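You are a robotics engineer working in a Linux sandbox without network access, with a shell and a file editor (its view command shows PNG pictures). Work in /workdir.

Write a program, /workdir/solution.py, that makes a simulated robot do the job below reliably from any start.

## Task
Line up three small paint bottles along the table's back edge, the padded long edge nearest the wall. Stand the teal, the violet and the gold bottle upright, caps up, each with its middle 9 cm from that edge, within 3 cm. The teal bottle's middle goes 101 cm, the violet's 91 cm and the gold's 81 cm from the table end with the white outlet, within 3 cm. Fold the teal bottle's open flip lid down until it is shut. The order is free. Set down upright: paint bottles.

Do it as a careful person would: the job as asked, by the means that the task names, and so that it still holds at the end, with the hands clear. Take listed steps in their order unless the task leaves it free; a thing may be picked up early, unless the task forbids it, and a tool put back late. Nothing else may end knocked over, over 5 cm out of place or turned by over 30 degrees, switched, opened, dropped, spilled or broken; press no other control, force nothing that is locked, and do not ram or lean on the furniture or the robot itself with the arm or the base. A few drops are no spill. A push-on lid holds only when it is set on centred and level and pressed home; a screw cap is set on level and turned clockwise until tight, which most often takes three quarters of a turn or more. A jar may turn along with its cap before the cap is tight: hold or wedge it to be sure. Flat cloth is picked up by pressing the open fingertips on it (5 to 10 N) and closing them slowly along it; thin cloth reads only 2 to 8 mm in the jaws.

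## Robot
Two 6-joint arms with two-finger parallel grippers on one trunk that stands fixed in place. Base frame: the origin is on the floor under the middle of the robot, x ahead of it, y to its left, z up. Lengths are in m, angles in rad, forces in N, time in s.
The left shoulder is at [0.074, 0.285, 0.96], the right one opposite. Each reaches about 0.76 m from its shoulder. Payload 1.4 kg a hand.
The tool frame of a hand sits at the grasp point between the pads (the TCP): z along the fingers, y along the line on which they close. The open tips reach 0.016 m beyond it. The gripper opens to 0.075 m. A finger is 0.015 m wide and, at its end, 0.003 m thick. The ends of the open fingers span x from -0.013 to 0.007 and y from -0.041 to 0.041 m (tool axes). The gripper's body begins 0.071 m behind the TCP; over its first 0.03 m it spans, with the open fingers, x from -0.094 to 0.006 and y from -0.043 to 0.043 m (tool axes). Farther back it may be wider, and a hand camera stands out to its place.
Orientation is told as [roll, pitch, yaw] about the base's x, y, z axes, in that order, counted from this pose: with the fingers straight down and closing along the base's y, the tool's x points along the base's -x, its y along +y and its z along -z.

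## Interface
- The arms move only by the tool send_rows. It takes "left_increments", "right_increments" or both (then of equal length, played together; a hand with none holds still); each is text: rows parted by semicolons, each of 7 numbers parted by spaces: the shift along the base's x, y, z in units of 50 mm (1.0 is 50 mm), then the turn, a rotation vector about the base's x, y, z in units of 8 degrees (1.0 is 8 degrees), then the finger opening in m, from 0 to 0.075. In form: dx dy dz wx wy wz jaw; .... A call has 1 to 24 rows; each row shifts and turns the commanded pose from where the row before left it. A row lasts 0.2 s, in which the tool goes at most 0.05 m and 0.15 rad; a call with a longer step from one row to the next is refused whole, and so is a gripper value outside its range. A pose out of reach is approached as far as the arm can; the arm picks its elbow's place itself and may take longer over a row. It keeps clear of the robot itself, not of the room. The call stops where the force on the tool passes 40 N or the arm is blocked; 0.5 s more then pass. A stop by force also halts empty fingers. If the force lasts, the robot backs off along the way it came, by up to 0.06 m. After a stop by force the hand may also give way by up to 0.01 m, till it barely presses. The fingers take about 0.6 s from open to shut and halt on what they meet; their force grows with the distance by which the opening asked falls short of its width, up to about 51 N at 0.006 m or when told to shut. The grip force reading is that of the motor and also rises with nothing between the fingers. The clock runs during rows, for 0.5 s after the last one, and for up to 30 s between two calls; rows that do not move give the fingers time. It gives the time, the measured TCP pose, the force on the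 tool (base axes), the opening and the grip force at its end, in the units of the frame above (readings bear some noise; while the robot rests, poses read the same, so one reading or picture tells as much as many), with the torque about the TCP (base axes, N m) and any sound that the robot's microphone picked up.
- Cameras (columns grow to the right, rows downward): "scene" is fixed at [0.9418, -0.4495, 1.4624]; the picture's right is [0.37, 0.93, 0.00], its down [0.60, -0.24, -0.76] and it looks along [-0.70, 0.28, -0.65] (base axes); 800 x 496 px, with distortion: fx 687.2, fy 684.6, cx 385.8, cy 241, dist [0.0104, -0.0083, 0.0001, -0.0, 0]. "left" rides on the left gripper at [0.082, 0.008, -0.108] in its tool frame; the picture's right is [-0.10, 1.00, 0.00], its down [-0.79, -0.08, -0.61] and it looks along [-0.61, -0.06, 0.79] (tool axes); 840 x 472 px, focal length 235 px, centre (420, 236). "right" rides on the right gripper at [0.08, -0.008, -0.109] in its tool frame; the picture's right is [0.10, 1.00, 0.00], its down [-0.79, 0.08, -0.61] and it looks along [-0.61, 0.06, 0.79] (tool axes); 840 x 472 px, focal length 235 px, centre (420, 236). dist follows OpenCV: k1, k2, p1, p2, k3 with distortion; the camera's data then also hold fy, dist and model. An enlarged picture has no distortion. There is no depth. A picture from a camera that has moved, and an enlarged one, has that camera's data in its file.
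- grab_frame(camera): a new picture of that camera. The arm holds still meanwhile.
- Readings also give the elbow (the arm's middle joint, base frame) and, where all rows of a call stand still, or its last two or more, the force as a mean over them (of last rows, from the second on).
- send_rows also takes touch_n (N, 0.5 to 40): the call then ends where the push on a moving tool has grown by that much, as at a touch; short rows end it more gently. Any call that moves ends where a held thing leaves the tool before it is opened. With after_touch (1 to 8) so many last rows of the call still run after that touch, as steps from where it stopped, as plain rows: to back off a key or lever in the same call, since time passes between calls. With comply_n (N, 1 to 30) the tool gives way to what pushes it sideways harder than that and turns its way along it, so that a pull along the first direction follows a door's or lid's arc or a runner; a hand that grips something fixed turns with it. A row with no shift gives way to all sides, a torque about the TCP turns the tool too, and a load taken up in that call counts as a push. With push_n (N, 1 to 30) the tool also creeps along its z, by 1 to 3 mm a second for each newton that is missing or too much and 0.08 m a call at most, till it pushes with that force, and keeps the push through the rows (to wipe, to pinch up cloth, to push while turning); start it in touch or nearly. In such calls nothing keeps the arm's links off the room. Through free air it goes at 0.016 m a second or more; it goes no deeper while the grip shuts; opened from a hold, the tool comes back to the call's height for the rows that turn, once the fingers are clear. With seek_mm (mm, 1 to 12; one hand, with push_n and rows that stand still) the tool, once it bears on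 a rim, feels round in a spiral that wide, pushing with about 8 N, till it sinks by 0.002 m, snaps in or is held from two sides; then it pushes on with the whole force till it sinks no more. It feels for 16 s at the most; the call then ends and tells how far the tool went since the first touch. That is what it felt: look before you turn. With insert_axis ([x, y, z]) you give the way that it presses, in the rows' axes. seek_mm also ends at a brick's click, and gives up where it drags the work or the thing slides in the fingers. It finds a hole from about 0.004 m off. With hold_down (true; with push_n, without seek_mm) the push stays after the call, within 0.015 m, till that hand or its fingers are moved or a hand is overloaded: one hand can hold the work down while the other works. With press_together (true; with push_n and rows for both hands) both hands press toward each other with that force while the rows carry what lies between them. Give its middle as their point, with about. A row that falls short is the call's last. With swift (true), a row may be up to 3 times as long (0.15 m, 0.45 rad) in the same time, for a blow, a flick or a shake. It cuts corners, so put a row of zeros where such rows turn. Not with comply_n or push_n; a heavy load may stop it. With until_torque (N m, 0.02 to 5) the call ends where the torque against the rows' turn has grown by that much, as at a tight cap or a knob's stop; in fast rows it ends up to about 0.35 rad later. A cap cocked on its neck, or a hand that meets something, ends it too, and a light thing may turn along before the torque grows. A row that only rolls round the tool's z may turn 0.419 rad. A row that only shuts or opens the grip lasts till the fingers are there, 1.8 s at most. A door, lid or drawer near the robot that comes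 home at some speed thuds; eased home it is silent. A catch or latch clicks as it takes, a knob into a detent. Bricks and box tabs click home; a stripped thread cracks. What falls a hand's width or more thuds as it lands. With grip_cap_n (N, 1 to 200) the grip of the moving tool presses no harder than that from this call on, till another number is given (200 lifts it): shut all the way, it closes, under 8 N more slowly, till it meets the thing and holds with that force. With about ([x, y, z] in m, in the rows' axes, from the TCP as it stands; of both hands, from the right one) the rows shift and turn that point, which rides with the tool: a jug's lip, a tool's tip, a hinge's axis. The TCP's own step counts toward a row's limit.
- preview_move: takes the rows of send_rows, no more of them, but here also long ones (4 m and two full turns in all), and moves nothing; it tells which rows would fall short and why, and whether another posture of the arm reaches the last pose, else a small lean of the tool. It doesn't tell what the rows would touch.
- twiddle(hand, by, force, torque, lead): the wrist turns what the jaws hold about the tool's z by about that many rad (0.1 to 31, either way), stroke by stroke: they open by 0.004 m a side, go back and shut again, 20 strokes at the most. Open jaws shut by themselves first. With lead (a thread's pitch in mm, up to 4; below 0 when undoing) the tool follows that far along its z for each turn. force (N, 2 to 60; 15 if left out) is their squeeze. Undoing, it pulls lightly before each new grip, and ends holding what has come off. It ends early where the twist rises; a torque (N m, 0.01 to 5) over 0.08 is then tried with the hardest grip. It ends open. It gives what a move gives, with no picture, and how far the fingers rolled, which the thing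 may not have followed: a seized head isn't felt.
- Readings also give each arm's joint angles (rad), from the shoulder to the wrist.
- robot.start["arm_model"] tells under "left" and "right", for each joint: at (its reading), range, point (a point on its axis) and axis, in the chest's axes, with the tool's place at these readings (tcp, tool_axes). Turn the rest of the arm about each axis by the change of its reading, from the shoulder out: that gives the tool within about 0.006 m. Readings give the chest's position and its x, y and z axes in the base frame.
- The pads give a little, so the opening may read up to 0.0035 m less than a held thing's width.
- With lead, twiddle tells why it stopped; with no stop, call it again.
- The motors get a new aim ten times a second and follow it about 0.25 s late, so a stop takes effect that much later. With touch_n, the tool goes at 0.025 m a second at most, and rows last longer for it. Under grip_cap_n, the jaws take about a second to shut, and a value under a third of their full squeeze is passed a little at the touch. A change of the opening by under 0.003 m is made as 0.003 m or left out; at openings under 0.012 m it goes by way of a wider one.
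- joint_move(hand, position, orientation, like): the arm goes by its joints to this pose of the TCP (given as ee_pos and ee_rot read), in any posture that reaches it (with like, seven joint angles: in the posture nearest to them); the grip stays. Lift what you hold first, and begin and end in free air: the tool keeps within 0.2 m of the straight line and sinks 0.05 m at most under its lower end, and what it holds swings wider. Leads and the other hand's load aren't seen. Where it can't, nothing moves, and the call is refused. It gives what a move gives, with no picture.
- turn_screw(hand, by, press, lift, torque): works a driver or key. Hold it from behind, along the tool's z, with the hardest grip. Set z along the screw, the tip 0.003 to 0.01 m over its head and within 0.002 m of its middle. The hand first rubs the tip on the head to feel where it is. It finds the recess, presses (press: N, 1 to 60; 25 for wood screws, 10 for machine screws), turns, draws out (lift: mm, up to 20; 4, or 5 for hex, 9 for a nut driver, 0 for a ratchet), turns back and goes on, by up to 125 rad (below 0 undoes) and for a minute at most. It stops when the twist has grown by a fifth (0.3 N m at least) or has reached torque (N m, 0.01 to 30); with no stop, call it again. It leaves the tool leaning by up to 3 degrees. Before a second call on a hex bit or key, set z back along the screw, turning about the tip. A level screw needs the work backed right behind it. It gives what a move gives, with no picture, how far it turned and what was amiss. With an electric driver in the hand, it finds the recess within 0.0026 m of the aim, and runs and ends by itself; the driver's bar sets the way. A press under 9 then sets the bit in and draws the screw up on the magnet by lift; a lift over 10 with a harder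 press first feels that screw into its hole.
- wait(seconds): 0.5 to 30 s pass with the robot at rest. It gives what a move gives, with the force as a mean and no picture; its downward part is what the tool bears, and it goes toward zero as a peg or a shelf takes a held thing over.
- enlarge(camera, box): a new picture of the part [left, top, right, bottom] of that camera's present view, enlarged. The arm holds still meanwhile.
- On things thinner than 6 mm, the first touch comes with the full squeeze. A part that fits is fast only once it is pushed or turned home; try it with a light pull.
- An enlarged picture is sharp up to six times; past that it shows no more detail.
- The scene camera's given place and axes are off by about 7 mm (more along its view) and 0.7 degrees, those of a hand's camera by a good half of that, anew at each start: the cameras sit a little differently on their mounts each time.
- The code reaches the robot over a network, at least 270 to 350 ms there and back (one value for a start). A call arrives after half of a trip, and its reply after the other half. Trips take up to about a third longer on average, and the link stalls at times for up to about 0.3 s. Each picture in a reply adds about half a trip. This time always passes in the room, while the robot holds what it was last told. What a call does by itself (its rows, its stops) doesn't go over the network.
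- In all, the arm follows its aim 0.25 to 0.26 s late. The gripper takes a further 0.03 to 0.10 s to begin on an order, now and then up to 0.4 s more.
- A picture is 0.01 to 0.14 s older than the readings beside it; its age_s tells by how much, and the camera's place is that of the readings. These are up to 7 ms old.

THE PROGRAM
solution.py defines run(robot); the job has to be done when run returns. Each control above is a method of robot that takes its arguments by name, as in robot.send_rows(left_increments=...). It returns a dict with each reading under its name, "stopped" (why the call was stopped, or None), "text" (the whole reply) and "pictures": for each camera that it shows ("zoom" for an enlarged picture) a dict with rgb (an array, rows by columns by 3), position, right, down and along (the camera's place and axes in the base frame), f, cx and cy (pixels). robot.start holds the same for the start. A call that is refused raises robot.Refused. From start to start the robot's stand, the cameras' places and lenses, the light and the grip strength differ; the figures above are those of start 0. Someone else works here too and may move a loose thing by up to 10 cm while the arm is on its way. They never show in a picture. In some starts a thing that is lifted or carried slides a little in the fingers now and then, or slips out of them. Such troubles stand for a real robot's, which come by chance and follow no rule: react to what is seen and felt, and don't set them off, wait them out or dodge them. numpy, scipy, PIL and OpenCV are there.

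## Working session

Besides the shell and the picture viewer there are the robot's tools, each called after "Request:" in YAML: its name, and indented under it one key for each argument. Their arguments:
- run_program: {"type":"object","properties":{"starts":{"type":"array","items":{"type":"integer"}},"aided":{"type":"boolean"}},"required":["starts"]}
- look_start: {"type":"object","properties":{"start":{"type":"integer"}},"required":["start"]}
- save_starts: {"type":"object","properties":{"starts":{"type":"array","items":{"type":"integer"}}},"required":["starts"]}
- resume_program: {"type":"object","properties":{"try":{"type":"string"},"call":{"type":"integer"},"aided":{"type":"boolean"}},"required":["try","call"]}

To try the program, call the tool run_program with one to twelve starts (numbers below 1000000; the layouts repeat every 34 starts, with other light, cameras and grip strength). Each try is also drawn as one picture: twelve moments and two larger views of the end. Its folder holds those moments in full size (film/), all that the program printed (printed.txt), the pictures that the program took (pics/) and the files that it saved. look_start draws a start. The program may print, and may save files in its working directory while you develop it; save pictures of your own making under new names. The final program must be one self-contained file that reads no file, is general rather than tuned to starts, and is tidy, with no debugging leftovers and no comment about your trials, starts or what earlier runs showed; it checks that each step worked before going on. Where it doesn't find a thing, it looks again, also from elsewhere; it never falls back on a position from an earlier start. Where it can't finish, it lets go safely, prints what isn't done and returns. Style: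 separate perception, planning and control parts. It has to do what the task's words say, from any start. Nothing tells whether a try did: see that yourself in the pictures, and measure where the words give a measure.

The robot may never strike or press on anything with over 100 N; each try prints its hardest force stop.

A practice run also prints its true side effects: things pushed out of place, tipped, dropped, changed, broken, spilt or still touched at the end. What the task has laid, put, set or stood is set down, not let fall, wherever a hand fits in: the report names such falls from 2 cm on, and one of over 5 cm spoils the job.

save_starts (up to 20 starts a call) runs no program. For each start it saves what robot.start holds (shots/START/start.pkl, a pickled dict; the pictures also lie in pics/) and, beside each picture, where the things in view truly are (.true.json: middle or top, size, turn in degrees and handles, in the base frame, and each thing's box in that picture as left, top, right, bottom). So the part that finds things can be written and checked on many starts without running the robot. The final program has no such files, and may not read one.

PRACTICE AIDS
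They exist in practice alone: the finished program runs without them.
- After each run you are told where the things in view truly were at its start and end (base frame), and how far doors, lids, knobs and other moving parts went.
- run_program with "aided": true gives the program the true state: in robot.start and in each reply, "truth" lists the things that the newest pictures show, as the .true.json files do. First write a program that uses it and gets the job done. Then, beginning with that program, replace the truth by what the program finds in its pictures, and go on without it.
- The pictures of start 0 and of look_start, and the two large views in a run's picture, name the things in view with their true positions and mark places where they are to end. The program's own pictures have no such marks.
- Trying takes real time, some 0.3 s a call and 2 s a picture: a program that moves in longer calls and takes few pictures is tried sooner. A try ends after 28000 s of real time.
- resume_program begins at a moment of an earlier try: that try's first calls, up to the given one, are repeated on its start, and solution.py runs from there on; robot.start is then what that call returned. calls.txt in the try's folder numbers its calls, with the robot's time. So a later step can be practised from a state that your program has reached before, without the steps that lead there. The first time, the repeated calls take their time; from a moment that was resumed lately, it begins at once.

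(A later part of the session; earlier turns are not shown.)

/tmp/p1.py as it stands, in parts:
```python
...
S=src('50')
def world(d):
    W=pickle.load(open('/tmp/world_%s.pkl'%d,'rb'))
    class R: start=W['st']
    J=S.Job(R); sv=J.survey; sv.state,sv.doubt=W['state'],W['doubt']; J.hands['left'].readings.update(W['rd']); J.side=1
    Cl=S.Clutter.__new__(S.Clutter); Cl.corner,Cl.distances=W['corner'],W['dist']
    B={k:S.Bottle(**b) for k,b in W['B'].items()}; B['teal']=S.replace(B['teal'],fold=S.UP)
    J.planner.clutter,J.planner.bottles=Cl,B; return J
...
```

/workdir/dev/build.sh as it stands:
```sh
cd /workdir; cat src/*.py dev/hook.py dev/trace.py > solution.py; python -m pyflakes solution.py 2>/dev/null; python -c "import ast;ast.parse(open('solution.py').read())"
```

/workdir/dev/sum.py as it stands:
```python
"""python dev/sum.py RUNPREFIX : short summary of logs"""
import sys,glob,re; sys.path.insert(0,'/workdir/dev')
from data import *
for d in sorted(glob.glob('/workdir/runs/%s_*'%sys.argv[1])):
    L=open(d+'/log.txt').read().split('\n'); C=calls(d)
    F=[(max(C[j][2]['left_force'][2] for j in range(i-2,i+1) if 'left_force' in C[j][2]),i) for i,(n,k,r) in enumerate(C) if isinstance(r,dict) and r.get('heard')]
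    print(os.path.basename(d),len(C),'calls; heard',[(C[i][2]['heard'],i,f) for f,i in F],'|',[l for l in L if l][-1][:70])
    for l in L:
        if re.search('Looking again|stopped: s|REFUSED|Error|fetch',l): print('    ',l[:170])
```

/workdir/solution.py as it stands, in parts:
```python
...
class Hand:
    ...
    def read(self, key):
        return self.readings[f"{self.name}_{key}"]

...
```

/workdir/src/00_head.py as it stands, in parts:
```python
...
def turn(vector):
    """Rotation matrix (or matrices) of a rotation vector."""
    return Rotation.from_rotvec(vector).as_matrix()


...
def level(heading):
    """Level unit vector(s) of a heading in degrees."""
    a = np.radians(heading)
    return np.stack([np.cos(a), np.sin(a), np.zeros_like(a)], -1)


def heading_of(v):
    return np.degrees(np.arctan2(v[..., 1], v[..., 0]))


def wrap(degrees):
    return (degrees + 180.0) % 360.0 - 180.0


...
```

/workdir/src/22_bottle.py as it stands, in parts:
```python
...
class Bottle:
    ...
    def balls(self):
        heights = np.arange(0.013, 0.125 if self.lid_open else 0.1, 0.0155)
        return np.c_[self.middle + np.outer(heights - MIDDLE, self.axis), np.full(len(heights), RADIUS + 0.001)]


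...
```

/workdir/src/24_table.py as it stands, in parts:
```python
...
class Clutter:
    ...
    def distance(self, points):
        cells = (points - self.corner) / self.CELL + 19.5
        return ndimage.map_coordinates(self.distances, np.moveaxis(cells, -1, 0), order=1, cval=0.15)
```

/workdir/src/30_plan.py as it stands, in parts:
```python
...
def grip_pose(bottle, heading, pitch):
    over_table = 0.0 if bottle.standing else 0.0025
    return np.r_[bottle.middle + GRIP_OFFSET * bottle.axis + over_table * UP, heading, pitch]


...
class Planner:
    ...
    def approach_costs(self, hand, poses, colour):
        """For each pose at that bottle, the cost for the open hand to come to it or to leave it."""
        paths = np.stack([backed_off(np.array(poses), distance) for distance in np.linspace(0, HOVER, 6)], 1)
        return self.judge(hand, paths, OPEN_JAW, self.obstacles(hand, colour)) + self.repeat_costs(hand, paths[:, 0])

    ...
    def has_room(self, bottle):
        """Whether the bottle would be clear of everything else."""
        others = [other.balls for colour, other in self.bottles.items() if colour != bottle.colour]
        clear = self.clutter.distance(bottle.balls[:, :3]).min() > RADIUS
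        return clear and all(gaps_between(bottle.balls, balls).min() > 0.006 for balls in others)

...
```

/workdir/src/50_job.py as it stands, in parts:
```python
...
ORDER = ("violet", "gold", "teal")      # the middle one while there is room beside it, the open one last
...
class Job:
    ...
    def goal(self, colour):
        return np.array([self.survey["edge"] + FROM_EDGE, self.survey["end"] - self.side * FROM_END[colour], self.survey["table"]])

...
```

```bash
cd /workdir && cat src/24_table.py src/26_survey.py src/28_eyes.py; cat dev/plansim.py; cat /tmp/st.py 2>/dev/null
```

```text
# =====================================================================================
# Perception: fingertips, table and clutter
# =====================================================================================

def fingertip_pixel(view, light, tip, base):
    """The pixel at which the finger ends that is expected from base to tip, dark against the light; None if unclear."""
    zoom, reach = 3, 45
    corner = np.int32(view.project(tip)) - reach
    patch = light[corner[1]:corner[1] + 2 * reach, corner[0]:corner[0] + 2 * reach]
    dark = cv2.resize(patch, None, fx=zoom, fy=zoom, interpolation=cv2.INTER_CUBIC) < 0.5
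    blobs, _ = ndimage.label(dark)
    column, row = np.int32((view.project(base) - corner) * zoom)
    rows, columns = np.nonzero((blobs == blobs[row, column]) & dark)
    if len(rows) < 1000 or np.ptp(columns[rows < rows.min() + 4 * zoom]) > 9 * zoom:
        return None
    end = rows < rows.min() + 1.5 * zoom
    pixel = corner + (np.array([columns[end].mean(), rows[end].mean()]) + 0.5) / zoom - 0.5
    return pixel if np.linalg.norm(pixel - view.project(tip)) < 25 else None


def table_border(view, height, inward, offsets, stretch):
    """Looks for the straight border between the bright top and the darker room.

    inward is the level direction across the border onto the top. The border is sought at the given
    offsets along it, and followed over the stretch (places along the other level axis).
    Returns its offset and the length over which it shows, or None.
    """
    along = np.abs(np.cross(UP, inward))
    grid = offsets[:, None, None] * inward + stretch[None, :, None] * along + height * UP
    light = np.log(view.sample(view.colours[..., 1].copy(), grid, 0.01))
    seen = view.sample(view.open_sight(), grid) > 0.99
    spacing = offsets[1] - offsets[0]
    near, far = int(round(0.003 / spacing)), int(round(0.015 / spacing))

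    def beside(steps):
        return light[np.clip(np.arange(len(light)) + steps, 0, len(light) - 1)]

    inside = np.minimum(beside(near), beside(far))
    outside = np.max([beside(-steps) for steps in (near, far, 3 * far, 5 * far)], axis=0)
    shows = ramp(inside - outside, 0.12, 0.3) * ramp(inside, np.log(0.55), np.log(0.7))
    shows *= np.roll(seen, far, axis=0) & np.roll(seen, -far, axis=0)
    shows[:far] = shows[-far:] = 0
    length = shows.sum(1) * abs(stretch[1] - stretch[0])
    if length.max() < 0.05:
        return None
    peaks = np.flatnonzero((length == ndimage.maximum_filter1d(length, 2 * far)) & (length > 0.6 * length.max()))
    band = slice(peaks[0] - near, peaks[0] + near + 1)
    steepness = np.maximum((np.exp(beside(1)) - np.exp(beside(-1)))[band] @ shows[peaks[0]], 0) ** 3
    return np.average(offsets[band], weights=steepness + 1e-12), length[peaks[0]]


def shows_outlet(view, corner, side):
    """Whether a plug, a small black lump with white all round it, sits near this corner of the table."""
    steps = np.arange(0.0, 0.2, 0.002)
    grid = corner + steps[:, None, None] * X - side * steps[None, :, None] * Y + 0.05 * UP
    light = view.sample(np.where(view.open_sight() > 0, view.colours.max(2), np.float32(0.5)), grid, 0.5)
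    black = ndimage.binary_opening(light < 0.35, np.ones((5, 5)))
    blobs, count = ndimage.label(black)
    for blob in (blobs == k for k in range(1, count + 1)):
        ring = ndimage.binary_dilation(blob, iterations=8) & ~ndimage.binary_dilation(blob, iterations=3)
        if 60 < blob.sum() < 900 and np.mean(light[ring] > 0.6) > 0.65:
            return True
    return False


def bare_table(view, height, edge):
    """1 where the picture shows the bare top: the smooth, pale parts that reach to its back edge."""
    value = view.colours.max(2)
    smooth = view.slopes[..., 0] + view.slopes[..., 2] < 0.022 ** 2
    smooth &= (value > 0.45) & (view.colours.min(2) > 0.6 * value) & (view.open_sight() > 0)
    blobs, count = ndimage.label(ndimage.binary_opening(smooth, np.ones((3, 3))))
    strip = np.stack(np.meshgrid(edge + np.array([0.02, 0.04, 0.08]), np.arange(-0.6, 0.6, 0.005), height), -1)
    pixels = np.int32(np.round(view.project(strip.reshape(-1, 3))))
    columns, rows = pixels[((pixels >= 0) & (pixels < view.size)).all(1)].T
    hits = np.bincount(blobs[rows, columns], minlength=count + 1)
    bare = ndimage.binary_closing((hits[blobs] >= 10) & (blobs > 0), np.ones((5, 5)))
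    return np.float32(ndimage.binary_dilation(bare))


class Clutter:
    """What may stand on the table: all the room through which no camera has seen the bare top."""

    CELL = 0.008
    LOWEST = 0.045      # lower things are not told from shadows

    def __init__(self, views, height, edge, bottles, earlier=None):
        self.corner = np.array([edge + 0.02, -0.7, height])
        cells = np.stack(np.meshgrid(*(np.arange(0.5, count) for count in (60, 175, 36)), indexing="ij"), -1)
        points = self.corner + self.CELL * cells
        filled = np.ones(points.shape[:3], bool)
        for view in views:
            filled &= view.sample(bare_table(view, height, edge), points) < 0.5
        was_free = earlier is not None and earlier.distance(points) > 0
        for view, bottle in itertools.product(views, bottles):      # what a bottle hides is free near it, and where it was
            unsure = filled & (was_free | (np.linalg.norm(points[..., :2] - bottle.middle[:2], axis=-1) < 0.085))
            sight = bottle.balls[:, :3] - view.origin
            beside = (sight ** 2).sum(1) - (unit(points[unsure] - view.origin) @ sight.T) ** 2
            filled[unsure] = beside.min(1) > 0.026 ** 2
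        filled = np.logical_and.accumulate(filled, axis=2)
        filled &= ndimage.binary_opening(filled[..., int(self.LOWEST / self.CELL)], np.ones((2, 2)))[..., None]
        self.distances = self.CELL * (ndimage.distance_transform_edt(~np.pad(filled, 20)) - 0.5)

    def distance(self, points):
        cells = (points - self.corner) / self.CELL + 19.5
        return ndimage.map_coordinates(self.distances, np.moveaxis(cells, -1, 0), order=1, cval=0.15)


# =====================================================================================
# Perception: where the table is, and how the robot's readings are off
# =====================================================================================

class Survey:
    """One linear Gaussian estimate of the table, the bottles' places and the robot's own errors.

    The motors' readings are off by an unknown angle at each joint and by a shift of the whole arm, and each
    camera by a shift on its mount. Seeing the same things from several postures brings these to light.
    """

    PLAY = np.radians(0.7)      # by about so much a wrist joint is off anew in each posture

    def __init__(self, arms):
        self.arms = arms
        priors = {"table": ([0.75], [0.04]), "edge": ([0.0], [1.0]), "end": ([0.0], [2.0]),
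                  "scene shift": ([0] * 3, [0.006] * 3), "scene turn": ([0] * 3, np.radians([0.5] * 3))}
        for hand in HANDS:
            priors[hand + " joints"] = [0] * 6, np.radians([0.5, 0.6, 0.7, 3.5, 2.5, 3.5])
            priors[hand + " shift"] = [0] * 3, [0.03] * 3
            priors[hand + " mount"] = [0] * 3, [0.0035] * 3
        priors.update({colour: ([0, 0], [1.0, 1.0]) for colour in FROM_END})
        ends = np.cumsum([len(mean) for mean, _ in priors.values()])
        self.slots = {name: slice(end - len(priors[name][0]), end) for name, end in zip(priors, ends)}
        self.state = np.concatenate([mean for mean, _ in priors.values()]).astype(float)
        self.doubt = np.diag(np.concatenate([spread for _, spread in priors.values()]) ** 2)
        for hand, arm in arms.items():      # pointing down before the shoulder, the fingertips are off by millimetres only
            angles, _ = arm.inverse(arm.pivots[1:2] + [0.28, 0, -0.06], FINGERS_DOWN[None], arm.home[None], rounds=40)
            self.observe(self.error_rows(hand, arm.jacobian(angles)[0])[:3], 0, 0.003 ** 2)

    def __getitem__(self, name):
        value = self.state[self.slots[name]]
        return value[0] if len(value) == 1 else value.copy()

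    def rows(self, name, block):
        block = np.atleast_2d(block)
        rows = np.zeros((len(block), len(self.state)))
        rows[:, self.slots[name]] = block
        return rows

    def error_rows(self, hand, jacobian):
        return self.rows(hand + " joints", jacobian) + self.rows(hand + " shift", np.eye(6, 3))

    def observe(self, rows, value, noise):
        """Takes in that rows @ state is value, unless that is too far from what is known."""
        noise = noise * np.eye(len(rows)) if np.isscalar(noise) else noise
        surprise = value - rows @ self.state
        weight = np.linalg.inv(rows @ self.doubt @ rows.T + noise)
        if surprise @ weight @ surprise > 9 + 2 * len(rows):
            return False
        gain = self.doubt @ rows.T @ weight
        self.state = self.state + gain @ surprise
        self.doubt = self.doubt - gain @ rows @ self.doubt
        self.doubt = (self.doubt + self.doubt.T) / 2
        return True

    def forget(self, name):
        slot = self.slots[name]
        self.doubt[slot, :] = self.doubt[:, slot] = 0
        self.doubt[slot, slot] = np.eye(slot.stop - slot.start)

    def spread(self, name):
        return np.sqrt(np.diag(self.doubt)[self.slots[name]].max())

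    def true_arm(self, hand):
        """The arm's model for true joint angles."""
        arm, shift = copy.copy(self.arms[hand]), self[hand + " shift"]
        arm.limits, arm.pivots, arm.tool = arm.limits + self[hand + " joints"][:, None], arm.pivots + shift, arm.tool + shift
        return arm

    def tool_error(self, hand, angles):
        """True minus read pose of the tool at these joint readings: shift and turn vector."""
        return self.error_rows(hand, self.arms[hand].jacobian(angles[None])[0]) @ self.state

    def adopt(self, view, angles=None, tool=None, by_lines=True):
        """Corrects a new view's camera pose. A hand's view comes with its joint and tool readings."""
        if view.hand:
            place, axes = tool
            jacobian = self.arms[view.hand].jacobian(angles[None], view.origin[None])[0]
            rows = self.error_rows(view.hand, jacobian) + self.rows(view.hand + " mount", np.eye(6, 3) @ axes)
            play = self.PLAY ** 2 * jacobian[:, 3:] @ jacobian[:, 3:].T
        else:
            rows = self.rows("scene shift", np.eye(6, 3)) + self.rows("scene turn", np.eye(6, 3, -3))
            play = np.zeros((6, 6))
        shift, view.shift_rows = np.zeros(3), rows[:3]
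        correction = turn(rows[3:] @ self.state)
        read_axes, view.axes = view.axes, correction @ view.axes
        if by_lines:
            noise = play[3:, 3:] + np.radians(0.4) ** 2 * np.eye(3)
            spread = np.sqrt(np.diag(rows[3:] @ self.doubt @ rows[3:].T + noise).max())
            rest, information = view.misalignment(spread)
            correction = turn(rest) @ correction
            view.axes = correction @ read_axes
            noise += np.linalg.inv(information - 0.9 * np.eye(3) / spread ** 2)
            self.observe(rows[3:], turn_vector(correction), noise)
            lever = play[:3, 3:] @ np.linalg.inv(noise)     # a turn that is the wrist's play shifts the camera too
            shift, view.shift_rows = lever @ turn_vector(correction), rows[:3] - lever @ rows[3:]
        if view.hand:
            view.mount, view.tool_axes = (view.origin - place) @ axes, correction @ axes
        view.read_origin = view.origin + shift
        return self.locate(view)

    def locate(self, view):
        """Puts the view's camera where the newest estimate has it."""
        view.origin = view.read_origin + view.shift_rows @ self.state
        return view

    def tool_place(self, view):
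        return view.origin - view.tool_axes @ (view.mount + self[view.hand + " mount"])

    def see_fingertip(self, view, tip, pixel):
        """tip, in the tool's frame, shows at this pixel."""
        across = np.linalg.svd((view.rays(pixel) @ view.tool_axes)[None])[2][1:]
        self.observe(self.rows(view.hand + " mount", across), across @ (tip - view.mount), 0.0007 ** 2)

    def see_border(self, view, name, inward, offset):
        """The table's edge or end shows at this offset along inward, on the table as now known."""
        slant = (offset - view.origin @ inward) / (self["table"] - view.origin[2])
        rows = (self.rows(name, inward.sum()) - self.rows("table", slant) - (inward - slant * UP) @ view.shift_rows)
        value = offset + (rows - self.rows(name, inward.sum())) @ self.state
        noise = 0.003 ** 2 + (0.005 * (view.origin[2] - self["table"]) * (1 + slant ** 2)) ** 2
        return self.observe(rows, value, noise)

    def see_bottle(self, view, bottle):
        """Takes in a bottle at rest, and gives it back as the corrected camera now has it."""
        sight = bottle.middle - view.origin
        distance = np.linalg.norm(sight)
        blur = distance / view.focal[0]
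        noise = (0.0025 ** 2 + (0.006 * distance) ** 2) * np.eye(3) + np.outer(sight, sight) * (30 * blur) ** 2
        rows = self.rows(bottle.colour, np.eye(3)[:, :2]) + self.rows("table", UP[:, None]) - view.shift_rows
        value = view.read_origin + sight - rest_height(bottle.axis) * UP
        if not self.observe(rows, value, noise):
            self.forget(bottle.colour)
            self.observe(rows, value, noise)
        return replace(bottle, middle=self.locate(view).origin + sight)


class Eyes:
    """Takes the pictures, finds things in them and keeps the survey up to date."""

    SURE = 0.26         # the likeness from which a find counts
    EXPECTED = 0.13     # the same for a bottle that shows where it should

    def __init__(self, robot, survey, hands):
        self.robot, self.survey, self.hands = robot, survey, hands
        self.backdrops = {hand: 0.0 for hand in HANDS}      # each pixel at its brightest, with the jaws wide open

    def look(self, camera, by_lines=True, picture=None):
        picture = picture or self.robot.grab_frame(camera=camera)["pictures"][camera]
        if camera not in HANDS:
            return self.survey.adopt(View(picture))
        hand = self.hands[camera]
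        view = self.survey.adopt(View(picture, camera), hand.angles, hand.read_tool, by_lines)
        if hand.read("grip_width") > WIDEST - 0.001:
            self.backdrops[camera] = np.maximum(self.backdrops[camera], view.colours.max(2))
        return view

    def note_fingertips(self, view):
        """Learns how the camera sits from where it sees its own wide open fingers."""
        place = self.survey.tool_place(view)
        for side in (-1, 1):
            tip = np.array([0.007, side * (WIDEST / 2 + 0.0015), 0.0135])
            base = tip + [-0.002, side * 0.004, -0.022]
            pixel = fingertip_pixel(view, self.backdrops[view.hand], *(place + view.tool_axes @ p for p in (tip, base)))
            if pixel is not None:
                self.survey.see_fingertip(view, tip, pixel)

    def note_edge(self, view):
        """Measures the table's back edge, the one toward the robot, where this view shows it."""
        survey = self.survey
        known = survey.spread("edge") < 0.1
        offsets = survey["edge"] + np.arange(-0.05, 0.05, 0.001) if known else np.arange(0.1, 0.6, 0.001)
        border = table_border(survey.locate(view), survey["table"], X, offsets, view.origin[1] + np.arange(-0.3, 0.3, 0.004))
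        return border is not None and border[1] > 0.12 and survey.see_border(view, "edge", X, border[0])

    def find_end(self, view, side):
        """The table's end on that side as an offset for the survey, and whether it has the outlet; or None."""
        survey = self.survey
        offsets = -side * survey.locate(view).origin[1] + np.arange(-0.55, 0.1, 0.001)
        border = table_border(view, survey["table"], -side * Y, offsets, survey["edge"] + np.arange(0.0, 0.4, 0.004))
        if border is None:
            return None
        return border[0], shows_outlet(view, np.array([survey["edge"], -side * border[0], survey["table"]]), side)

    def find(self, view, colour, lid_open):
        """The bottle at rest as this view shows it, anywhere on the table; or None."""
        survey = self.survey
        area = ([survey["edge"], -0.6], [survey["edge"] + 0.42, 0.6])
        bottle = find_bottle(survey.locate(view), colour, lid_open, survey["table"], area, 0.004 + survey.spread("table"))
        if bottle is None or bottle.likeness < self.SURE or unit(view.origin - bottle.middle)[2] < 0.35:
            return None
        return bottle

    def find_all(self, views, colours, lid_open):
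        """Those of these bottles that show, by colour; for each, what most views agree on."""
        bottles = {}
        for colour in colours:
            finds = [(view, self.find(view, colour, lid_open and colour == OPEN_LID)) for view in views]
            finds = [(view, bottle) for view, bottle in finds if bottle]
            groups = [[(view, other) for view, other in finds if is_like(bottle, other, 0.045, 25)] for _, bottle in finds]
            agreeing = max(groups, key=lambda group: sum(bottle.likeness for _, bottle in group), default=[])
            for view, bottle in sorted(agreeing, key=lambda find: find[1].likeness):
                self.survey.see_bottle(view, bottle)
                bottles[colour] = bottle
        return {colour: replace(bottle, middle=np.r_[self.survey[colour], self.survey["table"] + rest_height(bottle.axis)])
                for colour, bottle in bottles.items()}

    def for_hand(self, view, bottle):
        """The bottle of this view with its lid, placed so that the hand's poses lead to it."""
        bottle = find_lid(view, bottle) if bottle.lid_open else bottle
        slack = self.hands[view.hand].pose[:3] - self.survey.tool_place(view)
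        return replace(bottle, middle=bottle.middle + slack)

    def sight(self, hand, expected, by_lines=True):
        """A close look at a bottle at rest; None if it isn't about where it was."""
        view = self.look(hand, by_lines)
        maps, bottle = evidence(view, expected.colour), expected
        for scale in (1.0, 0.4):
            bottle = fit_bottle(view, maps, bottle, scale * np.diag([0.009, 0.009, 0.005]), [] if bottle.standing else scale * 0.15 * UP)
        if bottle.likeness < (self.EXPECTED if bottle.standing else self.SURE) or not is_like(bottle, expected, 0.025, 15):
            return None
        return self.for_hand(view, self.survey.see_bottle(view, bottle))

    def sight_held(self, hand, expected, upright):
        """A look at the bottle in that hand; None if it doesn't show."""
        view = self.look(hand, by_lines=upright)
        closing = view.tool_axes[:, 1]
        expected = replace(expected, axis=unit(expected.axis - closing * (closing @ expected.axis)))
        bottle = fit_held(view, expected, closing, upright)
        return self.for_hand(view, bottle) if bottle.likeness > self.EXPECTED else None

    def sight_from_side(self, hand, expected):
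        """A level look at a standing bottle that the other hand holds; None if it doesn't show."""
        view = self.look(hand, by_lines=False)
        maps = evidence(view, expected.colour)
        bottle = fit_bottle(view, maps, fit_bottle(view, maps, expected, 0.009 * np.eye(3), []), 0.004 * np.eye(3), [])
        return self.for_hand(view, bottle) if bottle.likeness > self.EXPECTED else None
import sys; sys.path.insert(0,'/tmp')
from p1 import *
mode=sys.argv[1]
def trial(seed):
    rg=np.random.default_rng(seed); d=('012_start0','012_start5','012_start1')[seed%3]
    J=world(d); P=J.planner; c=S.ORDER[rg.integers(3)]; e=J.survey['edge']; t0=time.time()
    if mode=='slip' or rg.random()<.5:
        for k in S.ORDER[:S.ORDER.index(c)]: P.bottles[k]=S.replace(P.bottles[k],middle=J.goal(k)+S.MIDDLE*S.UP,axis=S.UP)
    b=P.bottles[c]
    for _ in range(200):
        if mode=='slip':
            t=rg.random(); m=b.middle*t+(1-t)*J.goal(c); m[2]=b.middle[2]; m=m+rg.uniform(0,.07)*S.level(rg.uniform(0,360)); ax=S.level(rg.uniform(0,360))
        else: m=b.middle+rg.uniform(.04,.1)*S.level(rg.uniform(0,360)); ax=S.turn(np.radians(rg.uniform(-30,30))*S.UP)@b.axis
        n=S.replace(b,middle=m,axis=ax)
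        if P.has_room(n) and n.balls[:,0].min()>e+.01: break
    P.bottles[c]=n; out=[]
    if c=='teal' and mode=='slip':
        P.bottles[c]=S.replace(n,fold=S.turn(rg.uniform(0,6.28)*n.axis)@S.UP)
    true_fold=P.bottles['teal'].fold; P.bottles['teal']=S.replace(P.bottles['teal'],fold=S.UP)
    def transfer(p):
        nonlocal true_fold
        rc=P.route(p.hand,J.hands[p.hand].pose,S.backed_off(p.grasp,S.HOVER),S.OPEN_JAW)[1]
        o=p.outcome
        if o.colour=='teal':
            true_fold=S.carried(S.replace(p.bottle,fold=true_fold),p.grasp,p.release).fold; o=S.replace(o,fold=true_fold if o.standing else S.UP)
        P.bottles[o.colour]=o
        P.moves[o.colour]+=1
        out.append('%s%s%s %.0f%s'%('R-' if p.bottle.standing else '' if o.standing else 'F-',o.colour[0],p.hand[0].upper(),p.cost,'' if rc<5 else ' WAY%.0f'%rc))
    def shut(f): J.lid_open=False; out.append('lid %.0f@%d'%(f.cost_for(f.bottle.fold),f.heading))
    J.transfer,J.shut_lid=transfer,shut
    for _ in range(9):
        if not J.undone(): break
        st=J.next_step()
        if not st: out.append('STUCK'); break
        J.attempt(st)
    return '%d %s at %.2f %.2f hd %4.0f: %s [%.0fs]'%(seed,c,n.middle[0]-e,n.middle[1]-J.goal('violet')[1],S.heading_of(-n.axis),' | '.join(out),time.time()-t0)
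from multiprocessing import Pool
with Pool(2) as Q:
    for l in Q.imap(trial,eval(sys.argv[2])): print(l,flush=True)
import sys; sys.path.insert(0,'/tmp')
from p1 import *
np.set_printoptions(precision=3,suppress=True,linewidth=200)
for d,c,x,y,hd in (('012_start0','gold',.12,.13,175),('012_start0','gold',.14,.07,78),('012_start0','teal',.21,-.13,169)):
  for tf in (.165,-1):
    S.TRUNK_FRONT=tf
    J=world(d); P=J.planner
    for k in S.ORDER[:S.ORDER.index(c)]: P.bottles[k]=S.replace(P.bottles[k],middle=J.goal(k)+S.MIDDLE*S.UP,axis=S.UP)
    b=P.bottles[c]=S.replace(P.bottles[c],middle=np.array([J.survey['edge']+x,J.goal('violet')[1]+y,P.bottles[c].middle[2]]),axis=-S.level(float(hd)))
    print(c,tf,show(P.fetch(b,J.goal(c))))
    if tf>0:
      for h in S.HANDS:
        for flip in (0,180): print('   ',h,S.wrap(hd+flip),P.approach_costs(h,[S.grip_pose(b,S.wrap(hd+flip),p) for p in (40,25,10,-10,-25,-40)],c).round(0))
```

```bash
cd /workdir && sh dev/build.sh && cat /tmp/p1.py && cat dev/fault.py && python dev/plansim.py move '[56]' && cat > /tmp/st2.py <<'E'
import sys; sys.path.insert(0,'/tmp')
from p1 import *
np.set_printoptions(precision=3,suppress=True,linewidth=200)
seed=56
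rg=np.random.default_rng(seed); d=('012_start0','012_start5','012_start1')[seed%3]
J=world(d); P=J.planner; c=S.ORDER[rg.integers(3)]; e=J.survey['edge']
if rg.random()<.5:
    for k in S.ORDER[:S.ORDER.index(c)]: P.bottles[k]=S.replace(P.bottles[k],middle=J.goal(k)+S.MIDDLE*S.UP,axis=S.UP)
b=P.bottles[c]
for _ in range(200):
    m=b.middle+rg.uniform(.04,.1)*S.level(rg.uniform(0,360)); ax=S.turn(np.radians(rg.uniform(-30,30))*S.UP)@b.axis
    n=S.replace(b,middle=m,axis=ax)
    if P.has_room(n) and n.balls[:,0].min()>e+.01: break
P.bottles[c]=n
for k,b in P.bottles.items(): print(k,b.middle,b.axis, J.goal(k))
print('clutter dist', P.clutter.distance(n.balls[:,:3]))
for k in ('violet','teal'): P.bottles[k]=S.replace(P.bottles[k],middle=J.goal(k)+S.MIDDLE*S.UP,axis=S.UP)
hd=S.heading_of(-n.axis)
for h in S.HANDS:
    for flip in (0,180): print('   ',h,S.wrap(hd+flip),P.approach_costs(h,[S.grip_pose(n,S.wrap(hd+flip),p) for p in (40,25,10,0,-10,-25,-40)],c).round(0))
E
python /tmp/st2.py
```

```text
import os; os.environ['OMP_NUM_THREADS']='1'
import sys,time; sys.path.insert(0,'/workdir/dev')
from data import *
S=src('50')
def world(d):
    W=pickle.load(open('/tmp/world_%s.pkl'%d,'rb'))
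    class R: start=W['st']
    J=S.Job(R); sv=J.survey; sv.state,sv.doubt=W['state'],W['doubt']; J.hands['left'].readings.update(W['rd']); J.side=1
    Cl=S.Clutter.__new__(S.Clutter); Cl.corner,Cl.distances=W['corner'],W['dist']
    B={k:S.Bottle(**b) for k,b in W['B'].items()}; B['teal']=S.replace(B['teal'],fold=S.UP)
    J.planner.clutter,J.planner.bottles=Cl,B; return J
def show(p): return p and '%.1f %s grasp %s release %s'%(p.cost,p.hand,p.grasp,p.release)
if __name__=='__main__':
  for d in('012_start0','012_start5'):
    J=world(d); P=J.planner; sv=J.survey
    for h in S.HANDS:
        L=np.vstack([J.for_side(h,S.LOOKOUTS),J.for_side(h,S.TO_THE_END,sv['edge'])]); a=sv.true_arm(h)
        print(h,J.hands[h].pose,a.inverse(L[:,:3],S.posture(L[:,3],L[:,4]),np.tile(a.home,(len(L),1)),60)[1])
    for c in S.ORDER:
        t=time.time(); p=P.stand(P.bottles[c],J.goal(c)); print(d,c,show(p),'%.1fs'%(time.time()-t))
        if p:
            path,cost=P.route(p.hand,J.hands[p.hand].pose,S.backed_off(p.grasp,S.HOVER),S.OPEN_JAW); print('   to',cost)
            P.bottles[c]=p.outcome
    t=time.time(); F=P.foldings(P.bottles['teal']); fold=P.bottles['teal'].fold; print('fold',S.heading_of(fold),len(F),'%.1fs'%(time.time()-t))
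    for f in sorted(F,key=lambda f:f.cost_for(fold))[:4]: print('  ',f.cost,f.cost_for(fold),f.holder,f.hold,f.heading,f.pitch)


# ---- dev only: lets one or two bottles go in mid carry, to exercise the recovery ----
_travel = Job.travel
_rg = None
def _faulty(self, hand, pose, jaw, held=None):
    global _rg, _todo
    if _rg is None:
        _rg = np.random.default_rng(int(self.start_pictures['scene']['rgb'].sum()))
        _todo = {'teal': _rg.integers(3, 14), ORDER[_rg.integers(2)]: _rg.integers(3, 14)}
    if held and held.colour in _todo:
        k = _todo.pop(held.colour)
        path, cost = self.planner.route(hand.name, hand.pose, pose, jaw, held)
        hand.reach(path[1:k], STEADY, jaw); hand.set_jaw(0.045); print('FAULT', held.colour, k, hand.pose)
        raise Trouble('fault')
    _travel(self, hand, pose, jaw, held)
Job.travel = _faulty
56 gold at 0.23 0.05 hd    4: tR 1 | lid 4@-115 | STUCK [2s]
gold [0.539 0.05  0.777] [-0.997 -0.071  0.   ] [0.402 0.104 0.762]
violet [0.402 0.004 0.81 ] [0. 0. 1.] [0.402 0.004 0.762]
teal [ 0.548 -0.16   0.777] [-0.999 -0.036  0.   ] [ 0.402 -0.096  0.762]
clutter dist [0.055 0.069 0.084 0.099 0.114 0.129]
    left 4.0679656922015965 [468. 468. 345. 209. 104. 103. 105.]
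    left -175.9320343077984 [330. 264. 105. 106. 275. 328. 402.]
    right 4.0679656922015965 [468. 468. 345. 209. 104. 205. 105.]
    right -175.9320343077984 [330. 264. 105. 106. 275. 328. 402.]
```

```bash
cd /workdir && sh dev/build.sh && cat dev/fault.py >> solution.py && python -c "import ast;ast.parse(open('solution.py').read())" && wc -l solution.py
```

```text
1708 solution.py
```

Request:
run_program:
  starts: [17,21,22]
  aided: true

```text
start 17: the program ran to its end; ended at 343 s after 180 calls; force stops 0; side effects: bottle gold was dropped, not set down; gold paint bottle was let fall 8 cm into its place; picture: runs/024_start17/film.png
truly, at the start (base frame, m): teal paint bottle middle [0.497, -0.161, 0.779], turned 92.0 degrees; padded table back top [0.335, 0.0, 0.762], turned 90.0 degrees; teal bottle lid middle [0.432, -0.163, 0.765], turned to 87.5 degrees (shut 0.0, open 150.0); violet paint bottle middle [0.508, -0.057, 0.778], turned 94.0 degrees; gold paint bottle middle [0.505, 0.145, 0.778], turned 92.0 degrees; teal bottle cap middle [0.453, -0.162, 0.78], turned 92.0 degrees; berry bottle lid middle [0.4, 0.3, 0.863], turned to -0.0 degrees (shut 0.0, open 150.0); gold bottle lid middle [0.451, 0.143, 0.778], turned to 0.0 degrees (shut 0.0, open 150.0); berry bottle cap middle [0.4, 0.3, 0.853], turned 90.0 degrees; gold bottle cap middle [0.461, 0.143, 0.778], turned 92.0 degrees; copper jar cap middle [0.5, -0.33, 0.856], turned 90.0 degrees; violet bottle lid middle [0.455, -0.061, 0.778], turned to 0.0 degrees (shut 0.0, open 150.0); violet bottle cap middle [0.465, -0.06, 0.778], turned 94.0 degrees; berry paint bottle middle [0.4, 0.3, 0.81], turned 90.0 degrees; copper paint jar middle [0.5, -0.33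, 0.811], turned 90.0 degrees; water spray bottle middle [0.345, -0.533, 0.874], turned 90.0 degrees
truly, at the end (base frame, m): teal paint bottle middle [0.352, -0.096, 0.81], turned 23.0 degrees; padded table back top [0.335, 0.0, 0.762], turned 90.0 degrees; teal bottle lid middle [0.352, -0.096, 0.863], turned to -0.0 degrees (shut 0.0, open 150.0); violet paint bottle middle [0.356, -0.007, 0.81], turned 157.0 degrees; gold paint bottle middle [0.353, 0.098, 0.81], turned -66.0 degrees; berry bottle lid middle [0.4, 0.3, 0.863], turned to -0.0 degrees (shut 0.0, open 150.0); berry bottle cap middle [0.4, 0.3, 0.853], turned 90.0 degrees; gold bottle lid middle [0.353, 0.098, 0.863], turned to -0.0 degrees (shut 0.0, open 150.0); teal bottle cap middle [0.352, -0.096, 0.853], turned 23.0 degrees; gold bottle cap middle [0.353, 0.098, 0.853], turned -66.0 degrees; berry paint bottle middle [0.4, 0.3, 0.81], turned 90.0 degrees; clean stir stick middle [0.343, 0.427, 0.839], turned 21.0 degrees; clean stir stick middle [0.311, 0.454, 0.839], turned -99.0 degrees; copper jar cap middle [0.5, -0.33, 0.856], turned 90.0 degrees; violet bottle lid middle [0.356, -0.007, 0.863], turned to -0.0 degrees (shut 0.0, open 150.0); clean stir stick middle [0.351, 0.469, 0.839], turned 138.0 degrees
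truly, parts that move: teal bottle lid turns from 0 (shut) to 150 (open) degrees: 87.5 at the start, -0 to 87.5 on the way, -0 at the end; berry bottle lid turns from 0 (shut) to 150 (open) degrees: -0 at the start, -0 to -0 on the way, -0 at the end; gold bottle lid turns from 0 (shut) to 150 (open) degrees: 0 at the start, 0 to 0 on the way, -0 at the end; violet bottle lid turns from 0 (shut) to 150 (open) degrees: 0 at the start, 0 to 0 on the way, -0 at the end; spray trigger turns from 0 (shut) to 20 (open) degrees: -0 at the start, -0 to -0 on the way, -0 at the end; medium pump slides from 0 (shut) to 18 (open) mm: -0 at the start, -0 to -0 on the way, -0 at the end

start 21: the program ran to its end; ended at 381 s after 189 calls; force stops 0; side effects: none; picture: runs/024_start21/film.png
truly, at the start (base frame, m): teal paint bottle middle [0.497, -0.161, 0.779], turned 92.0 degrees; padded table back top [0.335, 0.0, 0.762], turned 90.0 degrees; teal bottle lid middle [0.432, -0.163, 0.765], turned to 87.5 degrees (shut 0.0, open 150.0); violet paint bottle middle [0.508, -0.057, 0.778], turned 94.0 degrees; gold paint bottle middle [0.505, 0.145, 0.778], turned 92.0 degrees; spray trigger middle [0.345, -0.564, 0.938], turned to -0.0 degrees (shut 0.0, open 20.0); water spray bottle middle [0.345, -0.533, 0.874], turned 90.0 degrees; gold bottle lid middle [0.451, 0.143, 0.778], turned to 0.0 degrees (shut 0.0, open 150.0); gold bottle cap middle [0.461, 0.143, 0.778], turned 92.0 degrees; berry bottle lid middle [0.4, 0.3, 0.863], turned to -0.0 degrees (shut 0.0, open 150.0); berry bottle cap middle [0.4, 0.3, 0.853], turned 90.0 degrees; violet bottle lid middle [0.455, -0.061, 0.778], turned to 0.0 degrees (shut 0.0, open 150.0);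 berry paint bottle middle [0.4, 0.3, 0.81], turned 90.0 degrees; violet bottle cap middle [0.465, -0.06, 0.778], turned 94.0 degrees; sponge middle [0.365, -0.66, 0.778]; gold stir stick middle [0.619, 0.111, 0.831], turned 7.0 degrees
truly, at the end (base frame, m): teal paint bottle middle [0.357, -0.096, 0.81], turned 20.0 degrees; padded table back top [0.335, 0.0, 0.762], turned 90.0 degrees; teal bottle lid middle [0.357, -0.096, 0.863], turned to -0.0 degrees (shut 0.0, open 150.0); violet paint bottle middle [0.353, -0.004, 0.81], turned 147.0 degrees; gold paint bottle middle [0.354, 0.102, 0.81], turned -57.0 degrees; berry bottle lid middle [0.4, 0.3, 0.863], turned to -0.0 degrees (shut 0.0, open 150.0); berry bottle cap middle [0.4, 0.3, 0.853], turned 90.0 degrees; gold bottle lid middle [0.354, 0.102, 0.863], turned to -0.0 degrees (shut 0.0, open 150.0); gold bottle cap middle [0.354, 0.102, 0.853], turned -57.0 degrees; teal bottle cap middle [0.357, -0.096, 0.853], turned 20.0 degrees; berry paint bottle middle [0.4, 0.3, 0.81], turned 90.0 degrees; clean stir stick middle [0.343, 0.427, 0.839], turned 21.0 degrees; clean stir stick middle [0.311, 0.454, 0.839], turned -99.0 degrees; copper jar cap middle [0.5, -0.33, 0.856], turned 90.0 degrees; clean stir stick middle [0.351, 0.469, 0.839], turned 138.0 degrees; violet bottle lid middle [0.353, -0.003, 0.863], turned to -0.0 degrees (shut 0.0, open 150.0)
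truly, parts that move: teal bottle lid turns from 0 (shut) to 150 (open) degrees: 87.5 at the start, 0 to 87.5 on the way, -0 at the end; spray trigger turns from 0 (shut) to 20 (open) degrees: -0 at the start, -0 to -0 on the way, -0 at the end; gold bottle lid turns from 0 (shut) to 150 (open) degrees: 0 at the start, 0 to 0 on the way, -0 at the end; berry bottle lid turns from 0 (shut) to 150 (open) degrees: -0 at the start, -0 to -0 on the way, -0 at the end; violet bottle lid turns from 0 (shut) to 150 (open) degrees: 0 at the start, 0 to 0 on the way, -0 at the end; medium pump slides from 0 (shut) to 18 (open) mm: -0 at the start, -0 to -0 on the way, -0 at the end

start 22: the program ran to its end; ended at 341 s after 170 calls; force stops 0; side effects: none; picture: runs/024_start22/film.png
truly, at the start (base frame, m): teal paint bottle middle [0.547, -0.16, 0.779], turned 92.0 degrees; padded table back top [0.385, 0.0, 0.762], turned 90.0 degrees; teal bottle lid middle [0.482, -0.163, 0.765], turned to 87.5 degrees (shut 0.0, open 150.0); violet paint bottle middle [0.558, -0.057, 0.778], turned 94.0 degrees; gold paint bottle middle [0.554, 0.145, 0.778], turned 92.0 degrees; teal bottle cap middle [0.503, -0.162, 0.78], turned 92.0 degrees; copper jar cap middle [0.55, -0.33, 0.856], turned 90.0 degrees; copper paint jar middle [0.55, -0.33, 0.811], turned 90.0 degrees; berry bottle lid middle [0.45, 0.3, 0.863], turned to -0.0 degrees (shut 0.0, open 150.0); violet bottle lid middle [0.505, -0.061, 0.778], turned to 0.0 degrees (shut 0.0, open 150.0); berry bottle cap middle [0.45, 0.3, 0.853], turned 90.0 degrees; violet bottle cap middle [0.515, -0.06, 0.778], turned 94.0 degrees; water spray bottle middle [0.395, -0.532, 0.874], turned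 90.0 degrees; gold bottle lid middle [0.501, 0.143, 0.778], turned to 0.0 degrees (shut 0.0, open 150.0); gold bottle cap middle [0.511, 0.144, 0.778], turned 92.0 degrees; spray trigger middle [0.395, -0.563, 0.938], turned to -0.0 degrees (shut 0.0, open 20.0)
truly, at the end (base frame, m): teal paint bottle middle [0.405, -0.097, 0.81], turned 5.0 degrees; padded table back top [0.385, 0.0, 0.762], turned 90.0 degrees; teal bottle lid middle [0.405, -0.098, 0.863], turned to -0.0 degrees (shut 0.0, open 150.0); violet paint bottle middle [0.405, -0.002, 0.81], turned -74.0 degrees; gold paint bottle middle [0.407, 0.098, 0.81], turned -64.0 degrees; berry bottle lid middle [0.45, 0.3, 0.863], turned to -0.0 degrees (shut 0.0, open 150.0); berry bottle cap middle [0.45, 0.3, 0.853], turned 90.0 degrees; gold bottle lid middle [0.407, 0.098, 0.863], turned to -0.0 degrees (shut 0.0, open 150.0); teal bottle cap middle [0.405, -0.097, 0.853], turned 5.0 degrees; gold bottle cap middle [0.407, 0.098, 0.853], turned -64.0 degrees; clean stir stick middle [0.393, 0.427, 0.839], turned 21.0 degrees; clean stir stick middle [0.361, 0.454, 0.839], turned -99.0 degrees; berry paint bottle middle [0.45, 0.3, 0.81], turned 90.0 degrees; clean stir stick middle [0.401, 0.469, 0.839], turned 138.0 degrees; violet bottle lid middle [0.405, -0.002, 0.863], turned to -0.0 degrees (shut 0.0, open 150.0); violet bottle cap middle [0.405, -0.002, 0.853], turned -74.0 degrees
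truly, parts that move: teal bottle lid turns from 0 (shut) to 150 (open) degrees: 87.5 at the start, -0 to 87.5 on the way, -0 at the end; berry bottle lid turns from 0 (shut) to 150 (open) degrees: -0 at the start, -0 to -0 on the way, -0 at the end; violet bottle lid turns from 0 (shut) to 150 (open) degrees: 0 at the start, 0 to 0 on the way, -0 at the end; gold bottle lid turns from 0 (shut) to 150 (open) degrees: 0 at the start, 0 to 0 on the way, -0 at the end; spray trigger turns from 0 (shut) to 20 (open) degrees: -0 at the start, -0 to -0 on the way, -0 at the end; medium pump slides from 0 (shut) to 18 (open) mm: -0 at the start, -0 to -0 on the way, -0 at the end
```

```bash
cd /workdir && python dev/sum.py 024 2>&1 | cut -c1-220 | head -90; for s in 17 21 22; do echo == $s; grep -v '^ ' runs/024_start$s/printed.txt | cut -c1-200 | head -12; done
```

```text
024_start17 181 calls; heard [('thud', 58, 0.1), ('click', 167, 10.6)] | Done: the three bottles stand in line, and the lid is shut.
     Looking again, since fault.
     Looking again, since fault.
024_start21 190 calls; heard [('click', 176, 10.0)] | Done: the three bottles stand in line, and the lid is shut.
     Looking again, since fault.
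     Looking again, since fault.
     Looking again, since the lid's hinge faces another way.
024_start22 171 calls; heard [('click', 157, 3.6)] | Done: the three bottles stand in line, and the lid is shut.
     Looking again, since fault.
     Looking again, since fault.
== 17
== 21
== 22
```

View /workdir/runs/024_start17/film.png

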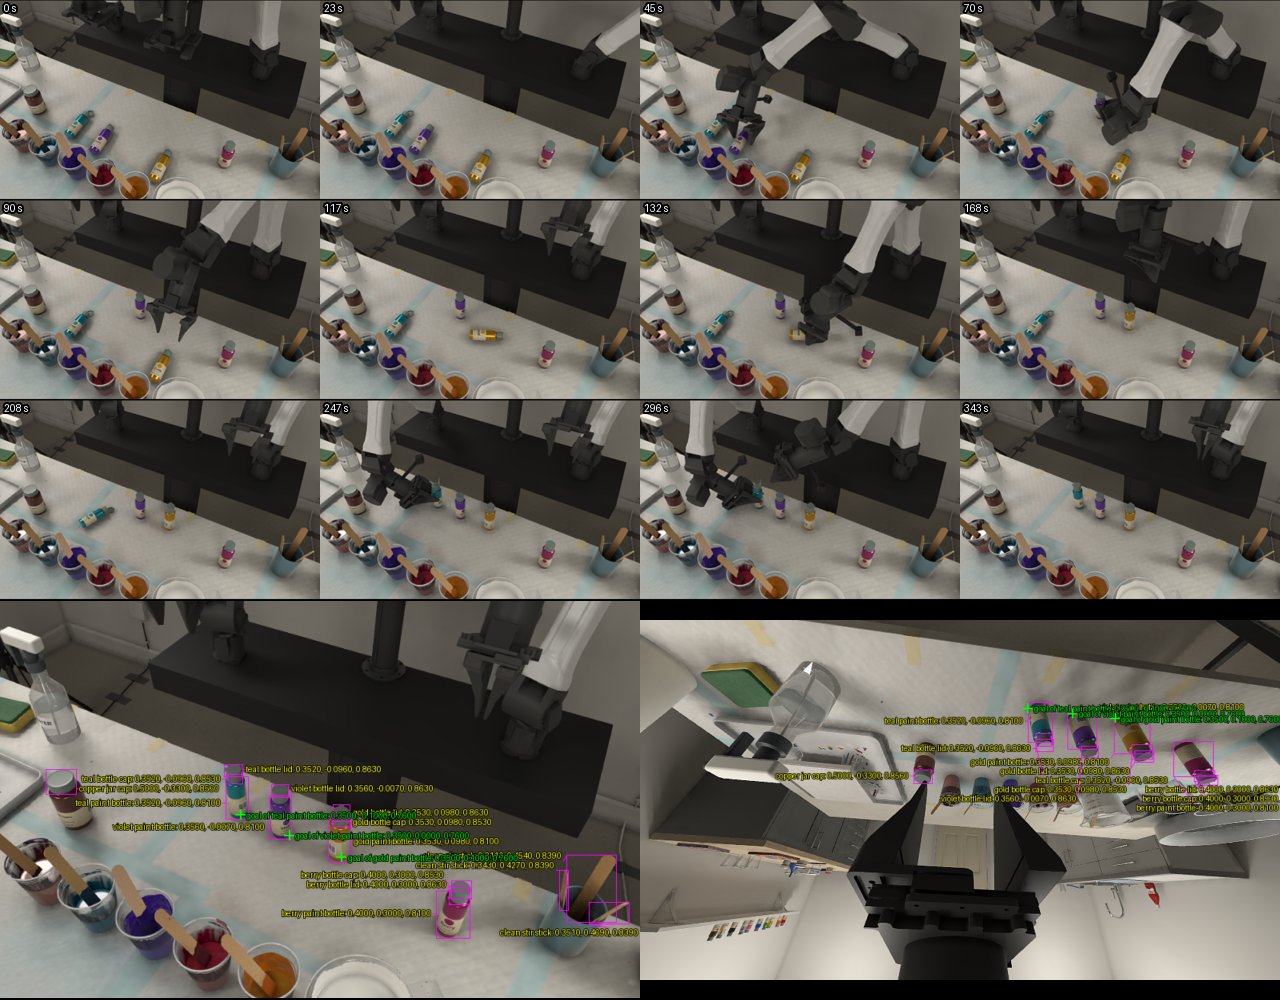

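```bash
cd /workdir && grep -n -i -B6 -A3 'FAULT' runs/024_start17/log.txt | cut -c1-240 | head -50; sed -n 55,62p runs/024_start17/calls.txt | cut -c1-200
```

```text
46-#53-54 sight_held(left) -> <gold m[0.505 0.148 0.777] a[-1.   -0.03 -0.  ] L0.49 err[ 0.  3. -1.] tilt90>  [1.1s]
47-#54-55 move(..[  0.499   0.148   0.801   1.931 -39.899]) -> True left at [  0.493   0.151   0.787   2.053 -38.089] w0.0316 [0.0s]
48-#55-56 move([  0.499   0.148   0.801   1.931 -39.899]) -> True left at [  0.5     0.148   0.802   1.973 -39.778] w0.0316 [0.0s]
49-#56-57 move(..[  0.393   0.113   0.858 -65.301 -35.503]) -> True left at [  0.399   0.114   0.866 -64.624 -36.418] w0.0316 [0.0s]
50-#58 send_rows stopped: None heard: thud
51-#57-58 set_jaw(0.0450) -> None left at [  0.398   0.114   0.866 -64.738 -36.418] w0.0447 [0.0s]
52:FAULT gold 7 [  0.398   0.114   0.866 -64.738 -36.418]
53-#58-59 set_jaw(0.0600) -> None left at [  0.399   0.114   0.866 -64.736 -36.533] w0.0597 [0.0s]
54-#59-60 move([  0.391   0.129   0.919 -64.736 -36.533]) -> True left at [  0.39    0.127   0.914 -65.123 -36.165] w0.0597 [0.0s]
55:#45-60 transfer TROUBLE fault
56:Looking again, since fault.
57-#60-61 move(..[  0.25    0.25    1.042   0.    -24.   ]) -> True left at [  0.252   0.247   1.045  -0.697 -24.535] w0.0597 [0.0s]
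58-#64-64 find_all() -> <violet m[ 0.36  -0.005  0.81 ] a[0. 0. 1.] L0.50 err[ 4.  2. -0.] tilt0> <gold m[0.403 0.11  0.778] a[-0.44  0.9   0.  ] L0.62 err[ 3.  3. -0.] tilt90> <teal m[ 0.5   -0.159  0.778] a[-1.   -0.04  0.  ] L0.53 err[ 3
59-#64-64 stand(gold) -> <T 3.4+0.0 left gold [  0.4     0.117   0.78  -63.902 -40.   ] -> [   0.35     0.099    0.818 -155.      50.   ]>  [0.4s]
--
88-#99-100 set_jaw(0.0000) -> None right at [  0.496  -0.159   0.781   1.751 -39.791] w0.0316 [0.0s]
89-#100-101 sight_held(right) -> <teal m[ 0.5   -0.158  0.779] a[-1.   -0.03 -0.  ] L0.38 fold[ 0.   -0.03  1.  ] gape108 err[3. 1. 0.] tilt89>  [1.1s]
90-#101-102 move(..[  0.496  -0.159   0.803   1.751 -39.791]) -> True right at [  0.491  -0.161   0.791   1.744 -38.191] w0.0316 [0.0s]
91-#102-103 move([  0.496  -0.159   0.803   1.751 -39.791]) -> True right at [  0.497  -0.157   0.805   1.975 -39.787] w0.0316 [0.0s]
92-#103-104 move(..[  0.456  -0.142   0.819 -22.875 -14.134]) -> True right at [  0.458  -0.14    0.83  -22.723 -15.748] w0.0316 [0.0s]
93-#104-105 set_jaw(0.0450) -> None right at [  0.459  -0.14    0.831 -22.806 -15.862] w0.0445 [0.0s]
94:FAULT teal 5 [  0.459  -0.14    0.831 -22.806 -15.862]
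95-#105-106 set_jaw(0.0600) -> None right at [  0.46   -0.139   0.831 -22.951 -15.752] w0.0595 [0.0s]
96-#106-107 move([  0.448  -0.135   0.921 -22.951 -15.752]) -> True right at [  0.448  -0.138   0.912 -23.111 -14.693] w0.0595 [0.0s]
97:#92-107 transfer TROUBLE fault
98:Looking again, since fault.
99-#107-108 move(..[  0.25   -0.25    1.042   0.    -24.   ]) -> True right at [  0.252  -0.248   1.048  -0.378 -24.57 ] w0.0595 [0.0s]
100-#111-111 find_all() -> <violet m[ 0.36  -0.005  0.81 ] a[0. 0. 1.] L0.50 err[4. 2. 0.] tilt0> <gold m[0.356 0.1   0.81 ] a[0. 0. 1.] L0.60 err[3. 2. 0.] tilt0> <teal m[ 0.45  -0.133  0.778] a[-0.93  0.36  0.  ] L0.55 err[ 4.  2. -1.] ti
101-#111-111 stand(teal) -> <T 1.6+7.9 right teal [  0.443  -0.131   0.781 -21.165 -40.   ] -> [  0.353  -0.102   0.818 -65.     50.   ]>  [1.1s]
55 103.2 s send_rows
56 104.5 s send_rows
57 107.8 s send_rows
58 109.5 s send_rows
59 111.2 s send_rows
60 112.8 s send_rows
61 116.6 s send_rows
62 116.9 s grab_frame
```

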